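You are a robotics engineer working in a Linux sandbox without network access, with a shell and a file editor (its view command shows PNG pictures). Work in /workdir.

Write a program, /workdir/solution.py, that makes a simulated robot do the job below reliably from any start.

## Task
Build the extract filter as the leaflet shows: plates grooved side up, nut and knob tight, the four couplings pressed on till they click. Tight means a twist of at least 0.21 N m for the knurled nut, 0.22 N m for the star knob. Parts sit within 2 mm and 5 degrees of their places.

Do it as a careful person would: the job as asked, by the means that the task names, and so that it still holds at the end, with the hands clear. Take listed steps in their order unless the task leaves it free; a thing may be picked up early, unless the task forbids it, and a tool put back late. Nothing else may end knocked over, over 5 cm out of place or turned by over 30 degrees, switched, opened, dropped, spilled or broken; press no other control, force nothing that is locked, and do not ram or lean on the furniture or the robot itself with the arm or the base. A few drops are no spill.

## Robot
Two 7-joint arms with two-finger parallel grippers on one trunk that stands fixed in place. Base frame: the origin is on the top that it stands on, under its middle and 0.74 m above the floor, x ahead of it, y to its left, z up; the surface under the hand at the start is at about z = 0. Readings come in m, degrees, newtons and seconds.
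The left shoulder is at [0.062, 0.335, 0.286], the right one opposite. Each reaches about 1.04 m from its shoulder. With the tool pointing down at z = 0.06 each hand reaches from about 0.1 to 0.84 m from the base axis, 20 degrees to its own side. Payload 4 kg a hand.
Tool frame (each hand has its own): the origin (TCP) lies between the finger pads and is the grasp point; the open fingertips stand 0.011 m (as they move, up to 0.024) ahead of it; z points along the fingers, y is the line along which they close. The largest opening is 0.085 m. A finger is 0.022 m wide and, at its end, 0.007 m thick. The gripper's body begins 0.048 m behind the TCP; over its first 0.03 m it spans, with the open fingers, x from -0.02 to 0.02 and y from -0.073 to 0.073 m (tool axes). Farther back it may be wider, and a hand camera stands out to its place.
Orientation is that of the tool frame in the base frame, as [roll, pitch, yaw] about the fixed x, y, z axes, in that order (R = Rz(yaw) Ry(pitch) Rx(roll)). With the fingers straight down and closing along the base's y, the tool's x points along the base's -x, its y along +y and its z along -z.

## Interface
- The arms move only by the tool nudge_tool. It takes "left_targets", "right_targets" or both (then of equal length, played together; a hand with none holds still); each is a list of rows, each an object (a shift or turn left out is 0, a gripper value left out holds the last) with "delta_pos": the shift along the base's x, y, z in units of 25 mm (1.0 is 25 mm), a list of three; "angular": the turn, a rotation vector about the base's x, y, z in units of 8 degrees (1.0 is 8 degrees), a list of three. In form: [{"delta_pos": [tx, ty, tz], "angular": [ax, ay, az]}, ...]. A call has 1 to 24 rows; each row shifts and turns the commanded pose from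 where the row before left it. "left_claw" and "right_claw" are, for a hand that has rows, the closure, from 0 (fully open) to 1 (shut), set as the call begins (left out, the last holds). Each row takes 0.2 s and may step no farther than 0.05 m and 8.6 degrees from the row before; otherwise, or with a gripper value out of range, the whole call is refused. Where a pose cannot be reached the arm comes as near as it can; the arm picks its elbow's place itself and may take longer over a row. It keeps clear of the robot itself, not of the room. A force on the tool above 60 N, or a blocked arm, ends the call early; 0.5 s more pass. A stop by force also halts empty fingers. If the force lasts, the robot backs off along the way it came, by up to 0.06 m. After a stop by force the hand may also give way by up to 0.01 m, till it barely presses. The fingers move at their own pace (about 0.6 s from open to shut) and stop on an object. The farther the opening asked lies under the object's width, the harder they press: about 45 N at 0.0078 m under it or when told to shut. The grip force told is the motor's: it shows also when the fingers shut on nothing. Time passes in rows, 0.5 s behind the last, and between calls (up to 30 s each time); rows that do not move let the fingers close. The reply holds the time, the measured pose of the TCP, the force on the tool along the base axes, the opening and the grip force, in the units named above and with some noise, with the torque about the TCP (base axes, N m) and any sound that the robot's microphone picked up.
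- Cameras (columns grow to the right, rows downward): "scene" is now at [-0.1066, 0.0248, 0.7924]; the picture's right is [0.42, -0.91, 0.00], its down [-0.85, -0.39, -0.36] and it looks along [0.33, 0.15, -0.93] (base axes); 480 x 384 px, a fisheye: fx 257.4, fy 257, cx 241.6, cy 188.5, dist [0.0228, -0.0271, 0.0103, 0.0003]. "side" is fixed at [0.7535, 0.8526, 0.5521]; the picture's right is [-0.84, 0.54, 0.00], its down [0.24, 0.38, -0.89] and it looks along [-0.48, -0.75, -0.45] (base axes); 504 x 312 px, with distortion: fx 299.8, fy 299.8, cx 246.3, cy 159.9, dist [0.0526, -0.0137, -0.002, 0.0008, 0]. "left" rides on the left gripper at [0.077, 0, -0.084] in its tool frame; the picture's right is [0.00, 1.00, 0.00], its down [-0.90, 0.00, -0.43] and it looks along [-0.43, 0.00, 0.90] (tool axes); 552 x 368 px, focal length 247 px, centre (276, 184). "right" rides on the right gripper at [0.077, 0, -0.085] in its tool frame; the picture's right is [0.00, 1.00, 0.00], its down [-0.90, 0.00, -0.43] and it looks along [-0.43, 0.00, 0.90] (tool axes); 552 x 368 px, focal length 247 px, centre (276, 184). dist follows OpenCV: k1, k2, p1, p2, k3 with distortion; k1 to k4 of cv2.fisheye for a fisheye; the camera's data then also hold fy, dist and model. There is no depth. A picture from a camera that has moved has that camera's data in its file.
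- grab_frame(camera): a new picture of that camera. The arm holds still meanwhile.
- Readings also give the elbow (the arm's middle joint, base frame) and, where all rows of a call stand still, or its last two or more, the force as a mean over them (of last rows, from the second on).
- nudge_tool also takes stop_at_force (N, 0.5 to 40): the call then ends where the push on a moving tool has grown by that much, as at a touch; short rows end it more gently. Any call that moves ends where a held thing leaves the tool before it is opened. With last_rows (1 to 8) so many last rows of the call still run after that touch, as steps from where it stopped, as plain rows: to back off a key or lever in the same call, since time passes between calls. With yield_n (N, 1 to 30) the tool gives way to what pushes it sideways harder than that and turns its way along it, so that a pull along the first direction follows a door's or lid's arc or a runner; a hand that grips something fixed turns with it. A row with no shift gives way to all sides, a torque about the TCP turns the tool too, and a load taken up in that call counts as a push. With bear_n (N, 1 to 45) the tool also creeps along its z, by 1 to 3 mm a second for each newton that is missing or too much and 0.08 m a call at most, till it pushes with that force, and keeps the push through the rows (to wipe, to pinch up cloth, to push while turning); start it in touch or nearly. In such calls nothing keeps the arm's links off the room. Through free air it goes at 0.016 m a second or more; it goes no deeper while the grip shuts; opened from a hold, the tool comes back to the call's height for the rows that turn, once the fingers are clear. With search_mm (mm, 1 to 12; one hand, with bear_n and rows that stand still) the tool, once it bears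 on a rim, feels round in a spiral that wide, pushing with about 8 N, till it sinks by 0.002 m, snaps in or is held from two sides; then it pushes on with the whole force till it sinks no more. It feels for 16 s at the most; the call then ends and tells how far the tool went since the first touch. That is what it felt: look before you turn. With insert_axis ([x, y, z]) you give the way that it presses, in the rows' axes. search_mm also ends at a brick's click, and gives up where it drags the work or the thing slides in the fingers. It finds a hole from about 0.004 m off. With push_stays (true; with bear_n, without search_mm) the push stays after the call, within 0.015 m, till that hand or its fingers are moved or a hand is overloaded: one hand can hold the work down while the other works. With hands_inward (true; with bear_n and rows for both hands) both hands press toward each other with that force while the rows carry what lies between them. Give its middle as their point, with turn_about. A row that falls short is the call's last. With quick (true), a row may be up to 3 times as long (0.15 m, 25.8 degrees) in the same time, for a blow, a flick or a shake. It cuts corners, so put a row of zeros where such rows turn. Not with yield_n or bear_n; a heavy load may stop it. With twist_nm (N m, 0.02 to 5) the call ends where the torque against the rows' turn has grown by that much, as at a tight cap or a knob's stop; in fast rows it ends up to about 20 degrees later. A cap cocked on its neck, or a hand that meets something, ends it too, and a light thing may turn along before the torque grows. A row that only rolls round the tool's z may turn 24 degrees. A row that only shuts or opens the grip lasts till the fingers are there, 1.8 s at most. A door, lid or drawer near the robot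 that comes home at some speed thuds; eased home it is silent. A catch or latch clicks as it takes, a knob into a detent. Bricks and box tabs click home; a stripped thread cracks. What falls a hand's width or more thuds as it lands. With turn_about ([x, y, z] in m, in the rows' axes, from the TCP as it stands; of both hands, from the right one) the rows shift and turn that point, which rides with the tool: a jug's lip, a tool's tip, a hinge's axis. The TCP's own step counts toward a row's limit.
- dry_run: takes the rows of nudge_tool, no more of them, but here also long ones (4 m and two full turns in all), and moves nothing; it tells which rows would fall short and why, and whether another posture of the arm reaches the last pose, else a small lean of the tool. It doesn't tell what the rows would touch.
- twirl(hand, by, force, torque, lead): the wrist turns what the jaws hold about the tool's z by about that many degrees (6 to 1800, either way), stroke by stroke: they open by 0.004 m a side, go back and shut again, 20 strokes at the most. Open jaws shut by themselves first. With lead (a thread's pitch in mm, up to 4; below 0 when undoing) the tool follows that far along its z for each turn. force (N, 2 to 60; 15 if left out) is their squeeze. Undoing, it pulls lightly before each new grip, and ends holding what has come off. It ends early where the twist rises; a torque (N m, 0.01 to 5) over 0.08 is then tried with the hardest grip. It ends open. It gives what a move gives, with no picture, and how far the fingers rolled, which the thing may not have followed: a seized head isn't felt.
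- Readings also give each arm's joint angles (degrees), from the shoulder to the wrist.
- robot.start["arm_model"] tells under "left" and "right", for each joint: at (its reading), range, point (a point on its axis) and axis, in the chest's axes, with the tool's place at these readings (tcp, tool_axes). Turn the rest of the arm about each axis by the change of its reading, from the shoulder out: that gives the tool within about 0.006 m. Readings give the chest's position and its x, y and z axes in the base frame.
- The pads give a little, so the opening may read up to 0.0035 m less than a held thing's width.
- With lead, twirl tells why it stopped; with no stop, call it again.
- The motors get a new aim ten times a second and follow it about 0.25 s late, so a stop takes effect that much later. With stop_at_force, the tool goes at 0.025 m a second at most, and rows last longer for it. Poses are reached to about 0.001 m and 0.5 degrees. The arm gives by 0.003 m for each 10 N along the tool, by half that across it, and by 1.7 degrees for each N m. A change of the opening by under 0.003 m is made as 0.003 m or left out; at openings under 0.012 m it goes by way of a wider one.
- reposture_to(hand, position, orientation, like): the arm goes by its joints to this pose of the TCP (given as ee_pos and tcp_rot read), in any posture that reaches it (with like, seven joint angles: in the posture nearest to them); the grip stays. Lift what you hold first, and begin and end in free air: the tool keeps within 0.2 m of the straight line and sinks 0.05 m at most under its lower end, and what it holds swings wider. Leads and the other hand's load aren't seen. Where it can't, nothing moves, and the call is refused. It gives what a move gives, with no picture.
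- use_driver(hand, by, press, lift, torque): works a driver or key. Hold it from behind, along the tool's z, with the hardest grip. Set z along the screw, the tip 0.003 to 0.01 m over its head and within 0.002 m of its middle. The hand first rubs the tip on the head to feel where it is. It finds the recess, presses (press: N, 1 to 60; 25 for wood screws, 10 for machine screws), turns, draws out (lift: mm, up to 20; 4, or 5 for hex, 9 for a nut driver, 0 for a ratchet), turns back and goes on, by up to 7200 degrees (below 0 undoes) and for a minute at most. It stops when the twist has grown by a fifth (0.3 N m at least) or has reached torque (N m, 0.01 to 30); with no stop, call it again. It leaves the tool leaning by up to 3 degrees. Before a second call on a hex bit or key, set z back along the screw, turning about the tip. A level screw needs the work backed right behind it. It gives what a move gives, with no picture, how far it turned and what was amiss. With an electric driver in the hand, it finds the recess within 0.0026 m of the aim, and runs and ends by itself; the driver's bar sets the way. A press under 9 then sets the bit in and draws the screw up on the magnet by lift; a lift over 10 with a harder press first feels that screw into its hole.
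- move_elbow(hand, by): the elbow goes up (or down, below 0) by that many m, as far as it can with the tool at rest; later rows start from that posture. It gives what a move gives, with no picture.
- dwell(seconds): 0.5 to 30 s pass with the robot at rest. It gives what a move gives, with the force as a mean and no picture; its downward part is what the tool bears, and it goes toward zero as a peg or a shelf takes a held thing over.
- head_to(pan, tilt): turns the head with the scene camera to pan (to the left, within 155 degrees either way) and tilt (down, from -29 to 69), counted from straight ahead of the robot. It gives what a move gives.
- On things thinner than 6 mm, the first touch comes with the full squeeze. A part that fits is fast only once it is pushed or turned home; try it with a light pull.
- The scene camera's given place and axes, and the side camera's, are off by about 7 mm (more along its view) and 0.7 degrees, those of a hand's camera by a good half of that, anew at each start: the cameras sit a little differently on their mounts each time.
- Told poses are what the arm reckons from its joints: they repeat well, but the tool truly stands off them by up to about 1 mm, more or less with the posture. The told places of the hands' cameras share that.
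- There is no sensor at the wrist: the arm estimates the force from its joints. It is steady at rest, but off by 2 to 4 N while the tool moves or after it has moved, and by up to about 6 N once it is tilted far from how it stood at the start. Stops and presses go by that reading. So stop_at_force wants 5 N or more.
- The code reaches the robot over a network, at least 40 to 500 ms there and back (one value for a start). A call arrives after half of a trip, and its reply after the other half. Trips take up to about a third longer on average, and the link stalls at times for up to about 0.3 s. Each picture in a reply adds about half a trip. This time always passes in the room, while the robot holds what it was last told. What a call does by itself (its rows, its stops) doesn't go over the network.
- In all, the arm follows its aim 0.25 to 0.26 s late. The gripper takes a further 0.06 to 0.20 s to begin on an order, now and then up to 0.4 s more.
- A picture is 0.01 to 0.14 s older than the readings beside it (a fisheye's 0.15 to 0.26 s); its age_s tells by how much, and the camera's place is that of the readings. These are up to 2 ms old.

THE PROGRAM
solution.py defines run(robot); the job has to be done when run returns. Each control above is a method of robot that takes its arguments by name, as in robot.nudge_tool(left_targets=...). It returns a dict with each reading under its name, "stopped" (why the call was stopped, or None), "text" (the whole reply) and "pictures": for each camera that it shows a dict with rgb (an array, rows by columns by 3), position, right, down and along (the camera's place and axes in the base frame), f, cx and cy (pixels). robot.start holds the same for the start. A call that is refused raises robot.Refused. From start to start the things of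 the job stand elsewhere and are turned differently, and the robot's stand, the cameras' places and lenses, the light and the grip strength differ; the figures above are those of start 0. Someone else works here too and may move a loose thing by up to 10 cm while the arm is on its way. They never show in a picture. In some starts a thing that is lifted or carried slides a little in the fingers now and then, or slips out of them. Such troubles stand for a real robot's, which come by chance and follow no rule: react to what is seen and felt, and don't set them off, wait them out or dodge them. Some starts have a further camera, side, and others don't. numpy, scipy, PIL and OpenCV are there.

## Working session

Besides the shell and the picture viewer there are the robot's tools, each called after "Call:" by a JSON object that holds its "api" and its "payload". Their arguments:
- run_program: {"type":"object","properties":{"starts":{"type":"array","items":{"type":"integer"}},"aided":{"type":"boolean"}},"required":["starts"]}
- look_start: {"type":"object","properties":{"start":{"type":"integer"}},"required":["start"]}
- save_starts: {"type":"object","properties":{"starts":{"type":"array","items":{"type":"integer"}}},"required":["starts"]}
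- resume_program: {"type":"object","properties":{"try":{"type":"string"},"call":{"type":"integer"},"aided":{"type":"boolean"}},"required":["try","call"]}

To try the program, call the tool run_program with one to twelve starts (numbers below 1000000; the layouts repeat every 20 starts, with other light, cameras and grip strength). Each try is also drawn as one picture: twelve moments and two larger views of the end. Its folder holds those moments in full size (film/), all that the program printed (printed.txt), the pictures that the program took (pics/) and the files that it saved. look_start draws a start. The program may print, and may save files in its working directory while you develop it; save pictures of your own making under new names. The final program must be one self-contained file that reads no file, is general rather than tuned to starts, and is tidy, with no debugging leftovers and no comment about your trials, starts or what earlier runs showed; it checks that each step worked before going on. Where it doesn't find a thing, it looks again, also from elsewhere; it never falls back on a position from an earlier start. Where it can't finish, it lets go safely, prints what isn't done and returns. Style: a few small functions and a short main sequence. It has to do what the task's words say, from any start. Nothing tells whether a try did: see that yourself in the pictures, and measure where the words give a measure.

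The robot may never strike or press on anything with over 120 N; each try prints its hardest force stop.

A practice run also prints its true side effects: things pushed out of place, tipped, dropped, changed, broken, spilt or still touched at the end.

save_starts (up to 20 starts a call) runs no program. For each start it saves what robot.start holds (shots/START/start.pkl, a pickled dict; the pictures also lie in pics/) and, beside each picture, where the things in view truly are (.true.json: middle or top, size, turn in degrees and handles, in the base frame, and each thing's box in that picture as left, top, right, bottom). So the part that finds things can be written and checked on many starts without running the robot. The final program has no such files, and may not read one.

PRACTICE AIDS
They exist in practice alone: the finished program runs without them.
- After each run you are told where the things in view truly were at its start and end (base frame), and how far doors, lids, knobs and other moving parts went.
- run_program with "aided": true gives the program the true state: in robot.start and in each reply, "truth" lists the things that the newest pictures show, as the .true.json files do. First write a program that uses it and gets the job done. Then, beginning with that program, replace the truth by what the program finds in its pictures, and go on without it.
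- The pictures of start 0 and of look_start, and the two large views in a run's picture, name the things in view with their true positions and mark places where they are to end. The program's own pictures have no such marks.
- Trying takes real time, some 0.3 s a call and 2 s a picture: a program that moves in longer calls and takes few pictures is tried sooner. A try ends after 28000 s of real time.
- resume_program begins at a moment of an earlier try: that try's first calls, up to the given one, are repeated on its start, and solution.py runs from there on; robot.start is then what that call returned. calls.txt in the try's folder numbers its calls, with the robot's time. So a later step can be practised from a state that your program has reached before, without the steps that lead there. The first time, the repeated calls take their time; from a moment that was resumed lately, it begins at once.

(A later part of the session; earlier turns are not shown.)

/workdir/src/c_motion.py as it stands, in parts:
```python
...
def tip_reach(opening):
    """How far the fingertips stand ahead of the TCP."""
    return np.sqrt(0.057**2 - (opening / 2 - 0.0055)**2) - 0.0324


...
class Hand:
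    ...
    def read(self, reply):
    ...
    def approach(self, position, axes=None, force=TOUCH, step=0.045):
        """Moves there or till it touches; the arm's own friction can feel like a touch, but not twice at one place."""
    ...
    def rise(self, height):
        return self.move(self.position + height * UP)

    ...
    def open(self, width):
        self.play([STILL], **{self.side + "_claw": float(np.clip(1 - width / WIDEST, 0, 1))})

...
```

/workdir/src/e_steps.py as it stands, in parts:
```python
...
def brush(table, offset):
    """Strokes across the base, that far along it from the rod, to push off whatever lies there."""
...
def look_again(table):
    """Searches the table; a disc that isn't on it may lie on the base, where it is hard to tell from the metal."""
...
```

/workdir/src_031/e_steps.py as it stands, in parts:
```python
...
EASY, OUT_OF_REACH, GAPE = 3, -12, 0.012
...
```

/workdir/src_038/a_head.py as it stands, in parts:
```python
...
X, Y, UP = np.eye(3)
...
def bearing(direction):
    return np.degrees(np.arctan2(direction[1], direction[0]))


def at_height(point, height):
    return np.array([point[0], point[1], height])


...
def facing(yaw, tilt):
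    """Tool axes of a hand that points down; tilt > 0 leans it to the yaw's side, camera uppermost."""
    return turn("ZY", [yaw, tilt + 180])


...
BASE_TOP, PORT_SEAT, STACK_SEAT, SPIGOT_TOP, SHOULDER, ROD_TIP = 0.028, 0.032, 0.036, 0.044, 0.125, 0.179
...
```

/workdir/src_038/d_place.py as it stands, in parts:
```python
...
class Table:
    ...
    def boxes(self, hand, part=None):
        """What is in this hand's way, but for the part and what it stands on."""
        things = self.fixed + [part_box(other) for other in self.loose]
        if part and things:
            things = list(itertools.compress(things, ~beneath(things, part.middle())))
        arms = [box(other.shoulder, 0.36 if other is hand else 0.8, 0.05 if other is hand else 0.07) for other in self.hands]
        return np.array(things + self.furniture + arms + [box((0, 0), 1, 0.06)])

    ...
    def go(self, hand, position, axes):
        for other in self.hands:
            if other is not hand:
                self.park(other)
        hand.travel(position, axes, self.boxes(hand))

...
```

```bash
cd /workdir && cat src/e_steps.py
```

```text
# ---------------------------------------------------------------- taking parts up and setting them down

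GAPE = 0.012  # how much wider than a part the fingers open


def lean_of(part, axes):
    """The hand's tilt once the part, taken in this attitude, stands upright."""
    x, _, z = part.axis @ axes
    return round(np.degrees(np.arctan2(x, -z)))


def grip_position(part, axes):
    """The TCP that puts the lowest corner of the fingertips at the part's grip."""
    corner = part.foot + part.kind.tips * part.axis
    if not part.upright():
        corner[2] = max(corner[2] - 0.009, part.bottom() + 0.002)
    return corner - axes @ [-0.011 * np.clip(axes[2, 0] / 0.25, -1, 1), 0, tip_reach(part.kind.width)]


def placing(table, hand, seated, lean):
    """Ease and attitude of the best way to hold a part in its seat at that lean."""
    boxes = table.boxes(hand, seated)
    ways = [(hand.ease(grip_position(seated, axes), axes, seated.kind.width + GAPE, boxes), axes)
            for axes in (facing(yaw, lean) for yaw in range(-180, 180, 10))]
    return max(ways, key=lambda way: way[0] + 15 * (way[0] > 5) * np.allclose(way[1], hand.rod_axes))


def taking(table, parts, ease_after=None):
    """Ease, hand, part and attitude of the best way to take one of these parts, given the ease of each hand's leans."""
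    ways = []
    for hand, part in itertools.product(table.hands, parts):
        boxes = table.boxes(hand, part)
        yaws = range(-180, 180, 10) if abs(part.axis[2]) > 0.99 else part.kind.yaws
        for yaw, tilt in itertools.product(yaws, part.kind.tilts):
            axes = facing(yaw + bearing(part.axis), tilt)
            after = ease_after(hand, lean_of(part, axes)) if ease_after else (20 if part.kind in KIT else 14) - abs(tilt) / 5
            if after > 0:
                ease = hand.ease(grip_position(part, axes), axes, part.kind.width + GAPE, boxes)
                across = max(0, -hand.mirror * part.foot[1] - 0.1)
                failures = sum(other is hand and angle_between(axes, tried) < 25 for other, tried in table.failed)
                ways.append((min(ease, after) + 0.05 * ease - 20 * across - 5 * failures, hand, part, axes))
    return max(ways, key=lambda way: way[0], default=(-np.inf,) * 4)


def grip(hand, kind):
    """Closes the fingers on a part; on a soft one only as far as it takes to feel it."""
    for overlap in (0.0012, 0.0018, 0.0024) if kind.soft else (0.01,):
        hand.open(kind.width - overlap)
        if 1 < hand.squeeze < (10 if kind.soft else np.inf) and not hand.reply["stopped"]:
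            return
        hand.open(kind.width + GAPE)
    raise Setback(f"the fingers got no hold on the {kind.name}")


def sight(picture, part):
    """The part as this picture from above shows it."""
    seen = fit(picture, part, 0.008)
    if seen.match < 0.45:
        require(is_there(picture, part), f"the {part.kind.name} is not where it was")
        return part
    laid = seen if part.upright() else fit(picture, laid_out(picture, part.kind, seen.middle()))
    return laid if laid.match > 0.3 else seen


def take(table, hand, part, axes):
    """Looks at the part from above, takes it and lifts it. A tumbled part has just been seen from all sides."""
    kind = part.kind
    table.failed.append((hand, axes))
    hand.open(kind.width + GAPE)
    table.go(hand, grip_position(part, axes) + 0.07 * UP, axes)
    seen = part if part.tumbled() else sight(hand.look(), part)
    axes = turn("Z", bearing(seen.axis) - bearing(part.axis)) @ axes
    for back in (0,) if seen.upright() else (0, 0.008):  # the arm will not go close to the robot's own posts
        position = grip_position(seen, axes) - back * heading(bearing(axes[:, 2]))
        if hand.approach(position + 0.03 * UP, axes):
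            hand.approach(position, axes)
        if hand.is_at(position, axes):
            break
    require(np.linalg.norm(hand.position - position) < 0.003, f"the hand did not get down to the {kind.name}")
    table.loose = [other for other in table.loose if apart(other, part) > 0.005]
    require(part.tumbled() or is_there(hand.look(), seen), f"the {kind.name} has moved")
    grip(hand, kind)
    hand.hold(seen)
    square = hand.load.axis * (Y if abs(hand.load.axis[1]) > 0.5 else 1 - Y)  # the fingers square and centre it
    hand.load.axis = square / np.linalg.norm(square)
    hand.load.foot[1] = -kind.tips * hand.load.axis[1]
    hand.taken_with = axes
    hand.check_grip()
    hand.rise(0.04)
    table.failed.pop()


def let_go(hand):
    kind, hand.load = hand.load.kind, None
    hand.open(kind.width + GAPE)
    hand.rise(0.06)


def set_down(table, hand, ease_after=None):
    """Puts the held part on a free spot, if asked on the one where it is then taken best."""
    spots = np.array([[x, y, 0, 0] for x in np.arange(0.2, 0.46, 0.04) for y in np.arange(-0.4, 0.41, 0.04)])
    room = distances(table.boxes(hand), spots).min(axis=1) + 0.1 * hand.mirror * spots[:, 1]
    ways = []
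    for place, yaw in itertools.product(spots[np.argsort(-room)[:30:3], :3], range(0, 360, 30)):
        axes = turn("Z", yaw) @ hand.taken_with
        part = hand.load.turned(axes)
        position = place - at_height(part.middle(), part.bottom())
        part = replace(part.moved(position), kind=KINDS[part.kind.name])
        ease = min(hand.ease(position, axes, part.kind.width + GAPE, table.boxes(hand)),
                   2000 * (distances(table.boxes(hand), np.array([[*place, part.radius()]])).min() - 0.01))
        if ease > 0 and ease_after and (yaw % 90 == 0 or not part.upright()):
            ease = np.clip(taking(table, [part], ease_after)[0], -20, ease) + 100
        ways.append((ease, position, axes, part))
    _, position, axes, part = max(ways, key=lambda way: way[0])
    table.go(hand, position + 0.04 * UP, axes)
    hand.approach(position)
    let_go(hand)
    table.loose.append(part)


def taking_anyhow(table, parts):
    """The best way to take one of these parts only to move it: lying ones also by their ends or handles."""
    kind = parts[0].kind
    by_ends = replace(kind, width=kind.height, tips=kind.height / 2, yaws=(90, -90), tilts=(0, 30, -30, 40, -40, 50, -50))
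    grips = [replace(kind, **HANDLES.get(KINDS[kind.name], {}))] + [by_ends] * (kind.height + GAPE < WIDEST)
    return taking(table, parts + [replace(part, kind=grip) for part in parts if abs(part.axis[2]) < 0.5 for grip in grips])


def make_room(table):
    """Moves aside the parts that the growing filter would hem in."""
    later = copy(table)
    later.loose = [Part(kind, port_seat(table, table.rod, kind)) for kind in (GAUGE, CAP)]
    later.fixed = table.fixed + bell_boxes(table)
    for part in list(table.loose):
        if np.linalg.norm(part.foot - table.rod) < 0.15 and taking_anyhow(later, [part])[0] < EASY + 2:
            ease, hand, *way = taking_anyhow(table, [part])
            if ease > 0:
                take(table, hand, *way)
                set_down(table, hand, lambda _, lean: 20 * (lean in part.kind.leans))


def fetch(table, seated):
    """Takes up a part in a grip that suits its seat, moving it first if it lies awkwardly; gives the hand."""
    kind = seated.kind
    eases = {(hand, lean): placing(table, hand, seated, lean)[0] for hand in table.hands for lean in kind.leans}

    def ease_after(hand, lean):
        return min(eases.get((hand, lean), 0), 12 if lean == kind.leans[0] or kind.lies else 7)

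    for _ in range(3):
        parts = [part for part in table.loose if part.kind is kind]
        require(parts, f"no {kind.name} is to be seen")
        direct = taking(table, parts, ease_after)
        anyhow = direct if direct[0] > EASY or kind is PAD else taking_anyhow(table, parts)
        require(anyhow[0] > OUT_OF_REACH, f"the {kind.name} is out of reach")
        if direct[0] > min(EASY, anyhow[0] - 3):
            take(table, *direct[1:])
            return direct[1]
        take(table, *anyhow[1:])
        set_down(table, anyhow[1], ease_after)
    raise Setback(f"there is no room to take the {kind.name}")


# ---------------------------------------------------------------- fitting them

def line_up(table, hand, seat, height):
    """Brings the held part upright over its seat, going by how the camera shows it in the fingers."""
    kind = hand.load.kind
    axes = placing(table, hand, Part(kind, seat), min(kind.leans, key=lambda lean: abs(lean - lean_of(hand.load, np.eye(3)))))[1]
    table.go(hand, at_height(seat, height + 0.02) - axes @ hand.load.foot, axes)
    seen = fit(hand.look(), hand.held(), 0.006, level=False)
    if seen.match > 0.35:
        hand.hold(seen)
    hand.move(at_height(seat, height + 0.012) - axes @ hand.load.foot, axes)


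def lower(hand, seat, ledges):
    """Lowers the held part over the rod, slowly past each ledge, and feels for the hole where it catches."""
    stages = [stage for ledge in ledges for stage in ((ledge + 0.008, 0.045), (ledge + 0.005, 0.002),
                                                      (ledge + 0.002, 0.002), (ledge - 0.004, 0.001))]
    for height, step in stages + [(seat[2], 0.045)] * 2:
        if hand.held().foot[2] > height + 0.0015 and not hand.carry(at_height(seat, height), step):
            if hand.held().foot[2] > seat[2] + 0.002:
                hand.feel(8)
                seat = at_height(hand.held().foot, seat[2])
    return hand.held().foot[2] < seat[2] + 0.004


def bring_to_rod(table, kind, height):
    """Fetches a part and lines it up over the rod; gives the hand and the seat."""
    hand = fetch(table, Part(kind, at_height(table.rod, height)))
    seat = at_height(hand.rod, height - min(0, kind.tips - 0.001))
    line_up(table, hand, seat, ROD_TIP)
    return hand, seat


def slide_on(table, kind, height, ledges):
    hand, seat = bring_to_rod(table, kind, height)
    require(lower(hand, seat, ledges), f"the {kind.name} did not go down to its place")
    return hand


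def push_down(hand, disc, axes):
    """Follows a disc down the rod with the fingertips, till they feel it in its seat."""
    hand.load = None
    hand.open(0.07)
    hand.move(hand.position + 0.025 * UP, axes)
    hand.open(0.04)
    position = grip_position(replace(disc, kind=replace(disc.kind, width=0.04, tips=disc.kind.height)), axes)
    if not hand.approach(position + 0.005 * UP, axes):
        hand.feel(8)
    hand.approach(position - 0.008 * UP, axes, step=0.001)
    felt = hand.position[2] > position[2] - 0.0028
    hand.move(at_height(hand.position, ROD_TIP), axes)
    require(felt, f"the {disc.kind.name} is not on the rod")


def stack(table, kind):
    height = STACK_SEAT + sum(done.height for done in KIT[:len(KIT) - len(table.to_do)])
    table.fixed.append(box(table.rod, height, kind.width / 2))
    if kind is PAD and all(part.kind is not PAD for part in table.loose):
        let_go(slide_on(table, STRAY_PAD, SHOULDER - 0.009, (SHOULDER,)))  # any deeper, the rod would meet the palm
        return
    hand, seat = bring_to_rod(table, kind, height + 0.001)
    axes = hand.axes
    with suppress(Setback):  # a disc that leaves the fingers now stays on the rod
        if lower(hand, seat, (SHOULDER,)):
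            let_go(hand)
            return
    require(not hand.load or hand.held().foot[2] < SHOULDER - 0.006, f"the {kind.name} did not pass the rod's shoulder")
    push_down(hand, Part(kind, at_height(seat, height)), axes)


def start_thread(hand):
    """Feels for the thread and turns the held part a little; tells whether a light pull then finds it fast."""
    above = hand.position + 0.002 * UP, hand.axes
    hand.feel(8)
    hand.play([{"angular": list(hand.axes[:, 2] * 20 / 8)}] * 3, bear_n=6)
    turned = hand.position, hand.axes
    hand.move(hand.position + 0.005 * UP, step=0.001, stop_at_force=12)
    fast = hand.position[2] < turned[0][2] + 0.0004
    hand.move(*(turned if fast else above))
    return fast


def tighten(hand):
    """Screws the held part down till the twist rises."""
    kind, turned = hand.load.kind, 0
    hand.load, start = None, hand.position
    for _ in range(6):
        hand.read(hand.robot.twirl(hand=hand.side, by=1080, lead=1, torque=0.34))
        turned += hand.reply.get("fingers rolled", 0)
        if hand.reply["stopped"]:
            break
        hand.move(at_height(hand.position, start[2] - min(0.004, turned / 500000)), stop_at_force=TOUCH)
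    tight = "twist" in str(hand.reply["stopped"]) and turned > 360
    hand.rise(0.08)
    require(tight, f"the {kind.name} did not get tight")


def screw_nut(table, kind):
    hand = slide_on(table, kind, SHOULDER - 0.004, (SHOULDER,))
    if not any(start_thread(hand) for _ in range(3)) or hand.held().foot[2] < SHOULDER - 0.008:
        # It looks alike from both sides, but takes the thread only from one.
        hand.move(at_height(hand.position, ROD_TIP + 0.05))
        set_down(table, hand)
        stand_up(table, turn_up(table, table.loose.pop().upended()))
        raise Setback("the nut did not take the thread")
    tighten(hand)


def bell_boxes(table):
    return [box(table.rod, 0.15, BELL.circles[0][0]), box(table.rod, 0.2, 0.02)]


def set_bell(table, kind):
    let_go(slide_on(table, kind, BASE_TOP, ()))
    table.fixed += bell_boxes(table)


def set_washer(table, kind):
    height = BASE_TOP + BELL.height
    hand = slide_on(table, kind, height + 0.001, (ROD_TIP,))
    let_go(hand)
    require(fit(hand.look(), Part(kind, at_height(hand.rod, height)), 0.008).match > 0.3, "the washer is not on the bell")


def screw_knob(table, kind):
    hand = slide_on(table, kind, ROD_TIP - 0.002, ())
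    require(any(start_thread(hand) for _ in range(3)), "the knob did not take the thread")
    tighten(hand)


def port_seat(table, rod, kind):
    return at_height(rod + PORTS[kind] * table.along, PORT_SEAT)


def click_home(table, hand, seated):
    """Presses on a coupling with the fingertips, a little harder each time; tells whether it clicked.

    A tail is pressed on its shoulder, astride the barb, so that the press also sets it straight.
    """
    gap, height = (0.0135, 0.024) if seated.kind.lies else (0, seated.kind.height)
    top = Part(replace(FINGERTIPS, width=2 * gap), seated.foot + height * UP)
    _, axes = max((placing(table, hand, top, lean) for lean in (0, 15, -15, 30)), key=lambda way: min(way[0], 8))
    position = grip_position(top, axes)
    hand.open(3 * gap)
    table.go(hand, position + 0.04 * UP, axes)
    hand.approach(position + 0.014 * UP, axes)
    hand.open(gap)
    for _ in range(20):
        if "snap" in hand.sounds or hand.force[2] > 50 or hand.position[2] < position[2] - 0.006:
            break
        shift = at_height((position - hand.position) / 3, -0.003)
        hand.play([{"delta_pos": list(shift / 3 / 0.025)}] * 3)
    hand.open(2 * gap)
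    hand.rise(0.08)
    return "snap" in hand.sounds


def press_on(table, kind):
    """Sets a coupling on its spigot and presses it till it clicks."""
    hand = fetch(table, Part(kind, port_seat(table, table.rod, kind)))
    seated = Part(kind, port_seat(table, hand.rod, kind))
    line_up(table, hand, seated.foot, SPIGOT_TOP)
    hand.sounds = ""
    hand.carry(at_height(seated.foot, SPIGOT_TOP + 0.003))
    hand.carry(seated.foot + 0.004 * UP, 0.002)
    for _ in range(2):
        if hand.held().foot[2] > SPIGOT_TOP - 0.004:
            hand.feel(10)
    require(hand.held().foot[2] < SPIGOT_TOP - 0.002, f"the {kind.name} did not go onto its spigot")
    let_go(hand)
    table.fixed.append(part_box(seated))
    require("snap" in hand.sounds or any(click_home(table, hand, seated) for _ in range(3)), f"the {kind.name} did not click")


STEPS = {**dict.fromkeys(STACK, stack), NUT: screw_nut, BELL: set_bell, WASHER: set_washer, KNOB: screw_knob,
         **dict.fromkeys(PORTS, press_on)}


def clear_hands(table):
    """Sets down whatever a hand still holds and parks both."""
    for hand in table.hands:
        if not hand.load:
            hand.open(hand.opening + GAPE)
        if hand.position[2] < 0.3:
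            hand.move(hand.position + 0.08 * UP, stop_at_force=20)
        table.park(hand)
        if hand.load:
            set_down(table, hand)
            table.park(hand)
        hand.open(WIDEST)


def righting(_, lean):
    """What a grip at that lean is worth: most if the hand can then turn the part upright, little if hardly at all."""
    return np.interp(abs(lean - 10), [0, 50, 51, 135, 136], [13, 12, 4, 3, 0.5])


def turn_up(table, part):
    """Takes a fallen part, turns it as far toward upright as the hand can and sets it down; gives it as it was let go."""
    if part.axis[2] < -0.9:
        part = Part(replace(part.kind, tips=0.003, width=2 * part.kind.circles[0][0]), part.foot, -UP)
    direct = taking(table, [part], righting)
    ease, hand, *way = direct if direct[0] > 0 else taking_anyhow(table, [part])
    require(ease > OUT_OF_REACH, f"the fallen {part.kind.name} is out of reach")
    take(table, hand, *way)
    if not hand.load.axis[1]:
        hand.taken_with = facing(0, np.clip(lean_of(hand.load, np.eye(3)), -40, 60))
    set_down(table, hand, None if hand.load.turned(hand.taken_with).upright() else righting)
    return table.loose.pop()


def stand_up(table, guess):
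    """Looks closely at a part and turns it up till it stands as it should; tells whether it then does."""
    for _ in range(5):
        part = table.look_closely(replace(guess, kind=fallen(guess.kind)))
        if part.match < 0.45:
            break
        if part.upright():
            table.note(Part(KINDS[part.kind.name], part.foot))
            return True
        guess = turn_up(table, part)
    return False


def recover(table, kind):
    """Seeks a part that has strayed at the likeliest places that are left."""
    places = [part.middle() for part in gather(table.overview, [kind], table.taken_up())] + clues(table.overview, kind)
    for _ in range(3):
        ruled_out = table.taken_up() + [box(place, 0, 0.03) for sought, place in table.searched if sought is kind]
        places = [place for place in places if abs(place - table.rod)[0] < 0.4 and abs(place - table.rod)[1] < 0.58
                  and not beneath(ruled_out, place).any()]
        if not places or stand_up(table, standing(fallen(kind), places[0])):
            return
        table.searched.append((kind, places[0]))


def search(table):
    """Checks where the loose parts are, and searches for those that have left their places."""
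    pictures = table.sweep()
    table.loose = [part for part in table.loose if not part.tumbled() and has_stayed(pictures, part)]
    for picture in pictures:
        picture.veil(table.taken_up())
    for kind in sorted(table.missing(), key=lambda kind: -kind.height):
        if kind.lies:
            boxes = table.taken_up()
            for tail in gather(pictures, [kind], boxes) or gather(pictures, [replace(kind, lies=False)], boxes):
                table.note(replace(tail.moved(TRAY_TOP * UP), kind=kind))
        else:
            recover(table, kind)


def brush(table, offset):
    """Strokes across the base, that far along it from the rod, to push off whatever lies there."""
    across, ways = np.cross(UP, table.along), []
    for hand, yaw in itertools.product(table.hands, (0, 180)):
        axes = facing(bearing(across) + yaw, 0)
        middle = at_height(hand.rod + offset * table.along, BASE_TOP + 0.004 + tip_reach(0))
        stroke = [middle + aside * across for aside in (-0.09, 0, 0.06)]
        ways.append((min(hand.ease(position, axes, 0, table.boxes(hand)) for position in stroke), hand, stroke, axes))
    ease, hand, stroke, axes = max(ways, key=lambda way: way[0])
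    if ease > 0:
        hand.open(0)
        table.go(hand, stroke[0], axes)
        hand.approach(stroke[-1], axes)
        hand.rise(0.08)


def look_again(table):
    """Searches the table; a disc that isn't on it may lie on the base, where it is hard to tell from the metal."""
    search(table)
    if set(table.missing()) & set(STACK):
        brush(table, 0.1)
        brush(table, -0.1)
        search(table)


def persist(table, step, *arguments):
    """Does a step; after a setback it looks at the table anew and begins again. Tells whether it was done."""
    table.failed, table.searched = [], []
    for attempt in range(8):
        try:
            if attempt:
                clear_hands(table)
                if table.along is not None and step is not clear_hands:
                    look_again(table)
            step(table, *arguments)
            return True
        except (Setback, table.hands[0].robot.Refused) as setback:
            print("Setback:", setback)
    return False


def run(robot):
    table = Table(robot)
    if persist(table, Table.get_bearings):
        persist(table, make_room)
        while table.to_do and persist(table, STEPS[table.to_do[0]], table.to_do[0]):
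            table.to_do.pop(0)
    persist(table, clear_hands)
    if table.to_do:
        print("Not fitted:", ", ".join(kind.name for kind in table.to_do))
```

```bash
cd /workdir && cat dev/log.py dev/drop.py dev/exp39.py; cat tmp/fake4.py
```

```text
# ---- development logging
np.set_printoptions(suppress=True, precision=4, linewidth=200)
import time as _time
_LOG = open('log.txt', 'w'); _N = [0]; _QUIET = False
def _log(*a): print(_N[0], *a, file=_LOG, flush=True)
def _wrap(owner, name, show):
    f = getattr(owner, name) if not isinstance(owner, dict) else owner[name]
    def g(*a, **k):
        r = f(*a, **k)
        try:
            s = show(r, *a, **k)
            if s: _log(name, *s)
        except Exception as e: _log(name, 'LOGERR', e)
        return r
    owner.__setitem__(name, g) if isinstance(owner, dict) else setattr(owner, name, g)
def _yt(ax): return 'yaw %d tilt %d' % (bearing(ax[:, 1]) - 90, np.degrees(np.arctan2(ax[2, 0], -ax[2, 2])))
def _st(h):
    r = h.reply; s = h.side
    return [s[0], r['time_s'], h.position, _yt(h.axes), 'F', r[s + '_contact_force'], 'op', h.opening, r[s + '_finger_force'], ('foot %s' % h.held().foot) if h.load else '', str(r['stopped'] or '')[:60], r.get('heard', '')]
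_wrap(Hand, 'play', lambda r, h, rows, **k: _st(h) + [len(rows), list(k)])
_wrap(Hand, 'travel', lambda r, h, p, ax, b: [h.joints, h.posture(p, ax)[0].round()])
_re = Hand.raise_elbow
def _raise(h):
    j, t, p = h.joints, h.reply['time_s'], h.position; _re(h)
    if h.reply['time_s'] != t: _log('elbow', h.side[0], j.round(), h.joints.round(), h.posture(h.position, h.axes)[0].round(), '%.1fs' % (h.reply['time_s'] - t), ((h.position - p) * 1000).round(), h.reply['stopped'])
Hand.raise_elbow = _raise
_G = globals()
_wrap(_G, 'taking', lambda r, t, parts, e=None: [round(r[0], 1)] + ([r[1].side, r[2].kind.name, r[2].foot, _yt(r[3])] if np.isfinite(r[0]) else []))
_wrap(_G, 'placing', lambda r, t, h, s, l: [h.side, round(r[0], 1), _yt(r[1])])
_wrap(_G, 'calibrate', lambda r, h, *a: [h.side, h.mount[:3] * 1000, np.degrees(h.mount[3:]), bearing(r)])
_wrap(Table, 'sight_rod', lambda r, t, h, p: [h.side, h.rod])
_wrap(_G, 'gather', lambda r, *a: ['\n   %s %s %d %.2f' % (p.kind.name, p.foot, bearing(p.axis), p.match) for p in r])
_wrap(Table, 'take_stock', lambda r, t, p: ['rod', t.rod, 'edge %.3f' % (t.furniture[0][1] + .5), 'leaflet', np.array(t.furniture[2])[:4]])
_wrap(Table, 'look_closely', lambda r, t, g: [r.kind.name, g.middle(), '=>', r.middle(), r.axis, round(r.match, 2)])
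_wrap(_G, 'start_thread', lambda r, h: [r, h.joints[6]])
_wrap(_G, 'has_stayed', lambda r, P, p: [] if r else [p.kind.name, p.foot, 'GONE'])
_fit = fit
def fit(picture, part, *a, **k):
    import sys
    r = _fit(picture, part, *a, **k); who = sys._getframe(1).f_code.co_name
    if who not in ('spot', 'calibrate', '<listcomp>', '<genexpr>'):
        _log('fit', who, part.kind.name, r.foot, 'shift mm', ((r.foot - part.foot) * 1000).round(1), 'match %.2f' % r.match)
        im = picture.rgb[:, :, ::-1].copy(); cv2.polylines(im, [(picture.outline(r) * 16).astype('i4')], True, (255, 0, 255), 1, cv2.LINE_AA, 4)
        cv2.imwrite('fit_%03d.jpg' % _N[0], im)
    return r
_run = run
def run(robot):
    class Counting:
        def __getattr__(s, n):
            f = getattr(robot, n)
            if n in ('start', 'Refused'): return f
            def g(**k):
                _N[0] += 1
                try: r = f(**k)
                except robot.Refused as e: _log('REFUSED', n, str(e)[:150]); raise
                if n == 'reposture_to': _log('reposture', k['hand'][0], r['time_s'], r[k['hand'] + '_ee_pos'], r[k['hand'] + '_joint angles'], np.round(k['like']), r['stopped'])
                if 'blocked' in str(r.get('stopped')): _log('BLOCKED', r['stopped'])
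                if n == 'twirl': _log('twirl', r.get('fingers rolled'), r['stopped'], r[k['hand'] + '_ee_pos'], r.get('heard', ''))
                return r
            return g
    _print = print
    def p(*a, **k):
        if 'file' not in k: (_QUIET and a[0] == 'Setback:') or _print(_N[0], *a); _print(_N[0], '!!!', *a, file=_LOG, flush=True)
        else: _print(*a, **k)
    _G['print'] = p
    _run(Counting())
_persist = persist
def persist(table, step, *a):
    ok = _persist(table, step, *a)
    if not ok: print('SKIPPED', a[0].name if a else step.__name__)
    return ok or bool(a)


_STEP = [None]; _DONE = set(); _TRUTH = {}; _rng = np.random.default_rng(5); _D = open('drops.txt', 'w')
def _d(*a): print(_N[0], *a, file=_D, flush=True)
_travel = Hand.travel
def _dtravel(self, position, axes, boxes):
    if self.load and _STEP[0] is not None and _STEP[0] not in _DONE and self.load.kind.name in _KINDS:
        _DONE.add(_STEP[0]); _KINDS.discard(self.load.kind.name); rows = self.rows(self.route(position, axes, boxes, 0)); kind = self.load.kind
        k = int(_rng.integers(0, max(1, min(_KMAX, int(len(rows) * .7) - 3))))
        if k: self.play(rows[:k])
        h = self.held().foot; self.load = None
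        self.play(rows[k:k + 3], **{self.side + '_claw': 1 - (kind.width + .006) / WIDEST})
        self.open(kind.width - .01); _d('DROP', kind.name, h.round(3)); _TRUTH['wait'] = kind.name
        raise Setback('test drop ' + kind.name)
    return _travel(self, position, axes, boxes)
Hand.travel = _dtravel
_KINDS = {k.name for k in (NUT, BELL, KNOB, GAUGE, CAP, BLUE_TAIL)}; _KMAX = 12
_persist2 = persist
def persist(table, step, *a):
    _STEP[0] = len(table.to_do) if a else None
    if not _DONE: _G['_rng'] = np.random.default_rng(int(abs(table.hands[0].position[0]) * 1e4) + (int(table.rod[0] * 1e5) if table.rod is not None else 0))
    n = _N[0]; ok = _persist(table, step, *a)
    if a: _d('STEP', a[0].name, 'ok' if ok else 'FAILED', 'calls', _N[0] - n)
    return ok or bool(a)
def _look(self):
    r = self.robot.grab_frame(camera=self.side)
    def walk(t):
        if isinstance(t, dict):
            if 'name' in t and 'centre' in t: _TRUTH.setdefault('now', {})[(t['name'], tuple(t['centre']))] = _TRUTH.setdefault('seen', {})[(t['name'], tuple(t['centre']))] = t
            else: walk(list(t.values()))
        elif isinstance(t, (list, tuple)):
            for x in t: walk(x)
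    walk(r.get('truth'))
    return Picture(r['pictures'][self.side], self)
Hand.look = _look
_closely = Table.look_closely
def _dclosely(self, guess):
    kind, place = guess.kind, guess.middle()
    _TRUTH['now'] = {}; n = _N[0]; p = _closely(self, guess)
    near = [(k[0], k[1], t.get('tilt')) for k, t in _TRUTH['now'].items() if np.linalg.norm((place - k[1])[:2]) < .045]
    _d('  LOOK', n, kind.name, p.middle().round(3), 'tilt %d match %.2f' % (np.degrees(np.arccos(np.clip(p.axis[2], -1, 1))), p.match), near[:3])
    return p
Table.look_closely = _dclosely
_again = look_again
def look_again(table):
    _TRUTH['now'] = {}; _TRUTH['seen'] = {}; _again(table); _d('  AGAIN missing', [k.name for k in table.missing()], sorted({(k[0], tuple(np.round(k[1], 2).tolist()), t.get('tilt')) for k, t in _TRUTH['seen'].items() if any(m.name.split()[-1] in k[0] for m in table.missing()) and k[1][2] < .05})[:3])
_QUIET = True


# experiment: let discs fall on the base
_line_up = line_up; _rng2 = [None]; _dropped = set()
def line_up(table, hand, seat, height):
    n = len(table.to_do)
    if n not in _dropped and len(KIT) - n in (1, 2, 3):
        _dropped.add(n); _rng2[0] = _rng2[0] or np.random.default_rng(int(table.rod[0] * 1e6)); g = _rng2[0]
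        kind = hand.load.kind; u = g.choice([-1, 1]) * g.uniform(.06, .135)
        place = at_height(table.rod + u * table.along + g.uniform(-.025, .025) * np.cross(UP, table.along), g.uniform(.07, .1))
        _, axes = placing(table, hand, Part(kind, place), 50)
        table.go(hand, place - axes @ hand.load.foot, axes)
        hand.load = None; hand.open(kind.width + .008); _d('DROP', kind.name, place.round(3), 'u %.3f' % u)
        raise Setback('test drop')
    return _line_up(table, hand, seat, height)
_KINDS.clear()
_brush = brush
def brush(table, offset):
    n = _N[0]; _brush(table, offset); _d('  BRUSH', offset, _N[0] - n)
_search = search
def search(table):
    _TRUTH['now'] = {}; _TRUTH['seen'] = {}; _search(table)
    _d('  SEARCH missing', [k.name for k in table.missing()], sorted({(k[0], tuple(np.round(np.array(k[1]) - table.rod, 3).tolist()), t.get('tilt')) for k, t in _TRUTH['seen'].items() if t.get('tilt', 0) > 3 and ('pad' in k[0] or 'plate' in k[0])})[:3])
_persist3 = persist
def persist(table, step, *a):
    if a and len(KIT) - len(table.to_do) > 3: return False
    return True if step is make_room else _persist3(table, step, *a)
# kinematic smoke test of the built solution.py (vision stubbed after the stock-taking)
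import os,sys,traceback
exec(open('tmp/pl.py').read().split("if __name__")[0])
st=int(sys.argv[1]); t0,P=table_of(st,'022')
os.chdir('tmp'); exec(open('../solution.py').read())
class R:
    class Refused(Exception): pass
    def __init__(s):
        s.start=pickle.load(open('../shots/%d/start.pkl'%(st%20),'rb')); s.r={k:v for k,v in s.start.items() if k!='pictures'}; s.n=0; s.r['time_s']=0
    def set(s,side,p,ax):
        s.r[side+'_ee_pos']=list(p); s.r[side+'_tcp_rot']=list(Rotation.from_matrix(ax).as_euler('xyz',degrees=True)); s.r[side+'_joint angles']=list(s.H[side].posture(p,ax)[0])
    def nudge_tool(s,**k):
        side='left' if 'left_targets' in k else 'right'; p=np.array(s.r[side+'_ee_pos']); ax=turn('xyz',s.r[side+'_tcp_rot']); s.n+=1
        assert 0<len(k[side+'_targets'])<=24; import json; json.dumps(k)
        for row in k[side+'_targets']:
            d,a=np.array(row.get('delta_pos',[0,0,0]))*.025,np.array(row.get('angular',[0,0,0]))*8; assert np.linalg.norm(d)<=.05 and np.linalg.norm(a)<=(8.6 if 'delta_pos' in row else 24)
            p=p+d; ax=Rotation.from_rotvec(a,degrees=True).as_matrix()@ax
        s.set(side,p,ax); h=s.H[side]
        if side+'_claw' in k: s.r[side+'_opening']=.085*(1-k[side+'_claw'])
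        if h.load: s.r[side+'_opening']=h.load.kind.width
        elif side+'_claw' in k and s.next: s.r[side+'_opening']=s.next; s.next=None
        s.r[side+'_finger_force']=5
        return dict(s.r,stopped=None,heard='snap' if s.r[side+'_opening']<.014 and s.n%7==0 else '')
    def twirl(s,**k): return dict(s.r,stopped='twist',**{'fingers rolled':900})
    def reposture_to(s,hand,position,orientation,like): s.set(hand,np.array(position),turn('xyz',orientation)); return dict(s.r,stopped=None)
r=R(); r.next=None; t=Table(r); r.H={h.side:h for h in t.hands}
K={k.name:k for k in KIT}
t.rod,t.along,t.furniture,t.fixed=t0.rod,t0.along,t0.furniture,t0.fixed; t.loose=[Part(K[p.kind.name],p.foot,p.axis) for p in t0.loose]
for h,g in zip(t.hands,t0.hands): h.rod,h.rod_axes=t.rod,g.rod_axes
Hand.look=lambda h:None; fit=lambda pic,p,*a,**k:replace(p,match=1); laid_out=lambda pic,k,m:[replace(p,kind=k) for p in t.loose if p.kind.name==k.name][0]
def is_there(pic,p): r.next=p.kind.width; return True
_st0=start_thread; start_thread=lambda h:_st0(h) or True

for k in range(2):
    n=r.n; brush(t,.1); print(r.n-n,[h.position.round(3) for h in t.hands]); n=r.n; brush(t,-.1); print(r.n-n,[h.position.round(3) for h in t.hands]); t.fixed.append(box(t.rod,.11,.029))
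print(t.rod,t.along)
```

```bash
cd /workdir && export OMP_NUM_THREADS=1 && python3 - <<'E'
import re
s=open('src/e_steps.py').read()
old=s[s.index("def brush(table, offset):"):s.index("def look_again(table):")]
new='''def brush(table, offset):
    """Strokes across the base, that far along it from the rod, to push off whatever lies there."""
    ways = []
    for hand, side, yaw in itertools.product(table.hands, (1, -1), (0, 180)):
        across = side * np.cross(UP, table.along)
        axes = facing(bearing(across) + yaw, 0)
        middle = at_height(hand.rod + offset * table.along, BASE_TOP + 0.004 + tip_reach(0))
        stroke = [middle + aside * across for aside in (-0.09, 0, 0.06)]
        ease = min(hand.ease(position, axes, 0, table.boxes(hand)) for position in stroke)
        ways.append((min(ease, EASY + side), hand, stroke, axes))
    ease, hand, stroke, axes = max(ways, key=lambda way: way[0])
    if ease > 0:
        hand.open(0)
        table.go(hand, stroke[0], axes)
        hand.approach(stroke[-1], axes)
        hand.rise(0.08)


'''
open('tmp/brush_new.py','w').write(new)
E
cat > tmp/fake5.py <<'E'
exec(open('tmp/fake4.py').read().split("for k in range(2):")[0])
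for offset in (.1,-.1):
    out=[]
    for hand, side, yaw in itertools.product(t.hands, (1, -1), (0, 180)):
        across = side * np.cross(UP, t.along)
        axes = facing(bearing(across) + yaw, 0)
        middle = at_height(hand.rod + offset * t.along, BASE_TOP + 0.004 + tip_reach(0))
        stroke = [middle + aside * across for aside in (-0.09, 0, 0.06)]
        out.append((hand.side[0],side,yaw,[round(hand.ease(p, axes, 0, t.boxes(hand)),1) for p in stroke]))
    print(offset,[o for o in out if min(o[3])>-5])
print(t.rod,t.along, np.cross(UP,t.along))
E
./build.sh dev/log.py; for s in 30 31 32 33 34 35 36 37; do timeout 100 python3 tmp/fake5.py $s 2>&1 | sed 's/np.float64//g' | tail -3; done
```

```text
1446 solution.py
0.1 [('r', -1, 0, [(21.1), (7.8), (12.8)]), ('r', -1, 180, [(21.1), (7.8), (12.9)])]
-0.1 []
[0.2896 0.11   0.    ] [0.0013 1.     0.    ] [-1.      0.0013  0.    ]
0.1 [('l', 1, 0, [(19.2), (7.3), (6.3)]), ('l', 1, 180, [(15.9), (7.3), (6.3)]), ('l', -1, 0, [(5.5), (7.3), (15.9)]), ('l', -1, 180, [(5.5), (7.3), (15.9)]), ('r', 1, 0, [(37.9), (7.9), (17.4)]), ('r', 1, 180, [(25.6), (7.9), (17.4)]), ('r', -1, 0, [(24.4), (7.9), (17.4)]), ('r', -1, 180, [(24.4), (7.9), (17.6)])]
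-0.1 [('l', 1, 0, [(36.4), (7.9), (17.4)]), ('l', 1, 180, [(25.6), (7.8), (17.4)]), ('l', -1, 0, [(-3.8), (7.8), (17.4)]), ('l', -1, 180, [(-3.8), (7.9), (17.6)]), ('r', 1, 0, [(21.2), (7.4), (8.1)]), ('r', 1, 180, [(17.6), (7.4), (8.1)]), ('r', -1, 0, [(-4.3), (7.4), (17.1)]), ('r', -1, 180, [(-4.3), (7.4), (17.1)])]
[0.2904 0.0097 0.    ] [-0.0013  1.      0.    ] [-1.     -0.0013  0.    ]
0.1 [('l', 1, 0, [(26.9), (7.6), (15.5)]), ('l', 1, 180, [(21.7), (7.6), (15.5)]), ('l', -1, 0, [(15.3), (7.6), (17.3)]), ('l', -1, 180, [(15.3), (7.6), (17.3)]), ('r', 1, 0, [(28.9), (7.6), (17.1)]), ('r', 1, 180, [(22.6), (7.6), (17.1)]), ('r', -1, 0, [(17.6), (7.6), (17.3)]), ('r', -1, 180, [(17.6), (7.6), (17.4)])]
-0.1 [('l', 1, 0, [(36.1), (7.9), (17.3)]), ('l', 1, 180, [(28.5), (7.9), (17.3)]), ('l', -1, 0, [(21.8), (7.9), (17.5)]), ('l', -1, 180, [(21.8), (7.9), (17.6)]), ('r', 1, 0, [(15.5), (5.0), (-2.5)]), ('r', 1, 180, [(11.1), (5.0), (-2.5)])]
[ 0.2896 -0.0885  0.    ] [-0.0031  1.      0.    ] [-1.     -0.0031  0.    ]
0.1 [('r', 1, 0, [(20.8), (7.7), (17.0)])]
-0.1 [('l', 1, 0, [(2.5), (7.3), (8.2)]), ('l', 1, 180, [(2.5), (7.3), (8.2)]), ('l', -1, 0, [(7.1), (7.3), (15.6)]), ('l', -1, 180, [(8.2), (7.3), (15.6)]), ('r', 1, 0, [(2.9), (7.7), (17.2)]), ('r', 1, 180, [(2.8), (7.7), (17.2)]), ('r', -1, 0, [(18.7), (7.7), (17.4)]), ('r', -1, 180, [(19.1), (7.7), (17.4)])]
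[0.2405 0.1604 0.    ] [0.0012 1.     0.    ] [-1.      0.0012  0.    ]
0.1 [('l', 1, 0, [(19.1), (7.3), (8.2)]), ('l', 1, 180, [(19.1), (7.3), (8.2)]), ('l', -1, 0, [(7.2), (7.3), (15.6)]), ('l', -1, 180, [(8.2), (7.3), (15.6)]), ('r', 1, 0, [(29.8), (7.7), (17.2)]), ('r', 1, 180, [(26.9), (7.7), (17.2)]), ('r', -1, 0, [(18.8), (7.7), (17.4)]), ('r', -1, 180, [(19.2), (7.7), (17.4)])]
-0.1 []
[ 0.2409 -0.0394  0.    ] [0.0011 1.     0.    ] [-1.      0.0011  0.    ]
0.1 [('l', 1, 0, [(27.2), (7.6), (15.8)]), ('l', 1, 180, [(21.8), (7.6), (15.8)]), ('l', -1, 0, [(15.5), (7.6), (17.3)]), ('l', -1, 180, [(15.5), (7.6), (17.3)]), ('r', 1, 0, [(28.9), (7.6), (17.1)]), ('r', 1, 180, [(22.5), (7.6), (17.1)]), ('r', -1, 0, [(17.5), (7.6), (17.3)]), ('r', -1, 180, [(17.5), (7.6), (17.4)])]
-0.1 [('l', 1, 0, [(6.9), (7.9), (17.3)]), ('l', 1, 180, [(6.7), (7.9), (17.3)]), ('l', -1, 0, [(21.9), (7.9), (17.5)]), ('l', -1, 180, [(21.9), (7.9), (17.6)]), ('r', 1, 0, [(6.3), (5.1), (-2.5)]), ('r', 1, 180, [(6.2), (5.1), (-2.5)])]
[ 0.2911 -0.0901  0.    ] [-0.0027  1.      0.    ] [-1.     -0.0027  0.    ]
0.1 [('r', 1, 0, [(30.5), (7.9), (17.3)]), ('r', 1, 180, [(27.9), (7.9), (17.3)]), ('r', -1, 0, [(20.7), (7.9), (17.5)]), ('r', -1, 180, [(20.7), (7.9), (17.6)])]
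-0.1 [('l', -1, 0, [(16.3), (7.6), (17.3)]), ('l', -1, 180, [(16.3), (7.6), (17.3)]), ('r', -1, 0, [(16.9), (7.6), (17.3)]), ('r', -1, 180, [(16.9), (7.6), (17.3)])]
[0.2924 0.1035 0.    ] [-0.0055  1.      0.    ] [-1.     -0.0055  0.    ]
0.1 [('l', 1, 0, [(26.3), (7.6), (15.7)]), ('l', 1, 180, [(20.8), (7.6), (15.7)]), ('l', -1, 0, [(15.5), (7.6), (17.3)]), ('l', -1, 180, [(15.5), (7.6), (17.3)]), ('r', 1, 0, [(28.1), (7.6), (17.1)]), ('r', 1, 180, [(21.7), (7.6), (17.1)]), ('r', -1, 0, [(17.6), (7.6), (17.3)]), ('r', -1, 180, [(17.6), (7.6), (17.4)])]
-0.1 [('l', 1, 0, [(0.8), (7.9), (17.3)]), ('l', 1, 180, [(0.6), (7.9), (17.3)]), ('l', -1, 0, [(21.9), (7.9), (17.4)]), ('l', -1, 180, [(21.9), (7.9), (17.6)]), ('r', 1, 0, [(0.2), (5.1), (-2.4)]), ('r', 1, 180, [(0.1), (5.1), (-2.4)])]
[ 0.2911 -0.0895  0.    ] [-0.0011  1.      0.    ] [-1.     -0.0011  0.    ]
```

```bash
cd /workdir && export OMP_NUM_THREADS=1 && python3 - <<'E'
s=open('src/e_steps.py').read()
old=s[s.index("def brush(table, offset):"):s.index("def look_again(table):")]
open('src/e_steps.py','w').write(s.replace(old,open('tmp/brush_new.py').read()))
E
./build.sh dev/log.py; timeout 200 python3 tmp/fake4.py 30 | tail -5; timeout 300 python3 tmp/fake.py 30 | tail -3; ./build.sh dev/log.py dev/drop.py dev/exp39.py
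```

```text
1448 solution.py
6 [array([0.34, 0.56, 0.4 ]), array([0.35 , 0.21 , 0.136])]
0 [array([0.34, 0.56, 0.4 ]), array([0.35 , 0.21 , 0.136])]
4 [array([0.34, 0.56, 0.4 ]), array([0.35 , 0.21 , 0.136])]
0 [array([0.34, 0.56, 0.4 ]), array([0.35 , 0.21 , 0.136])]
[0.2896 0.11   0.    ] [0.0013 1.     0.    ]
30 ok 417 calls 0 log errors
1522 solution.py
```

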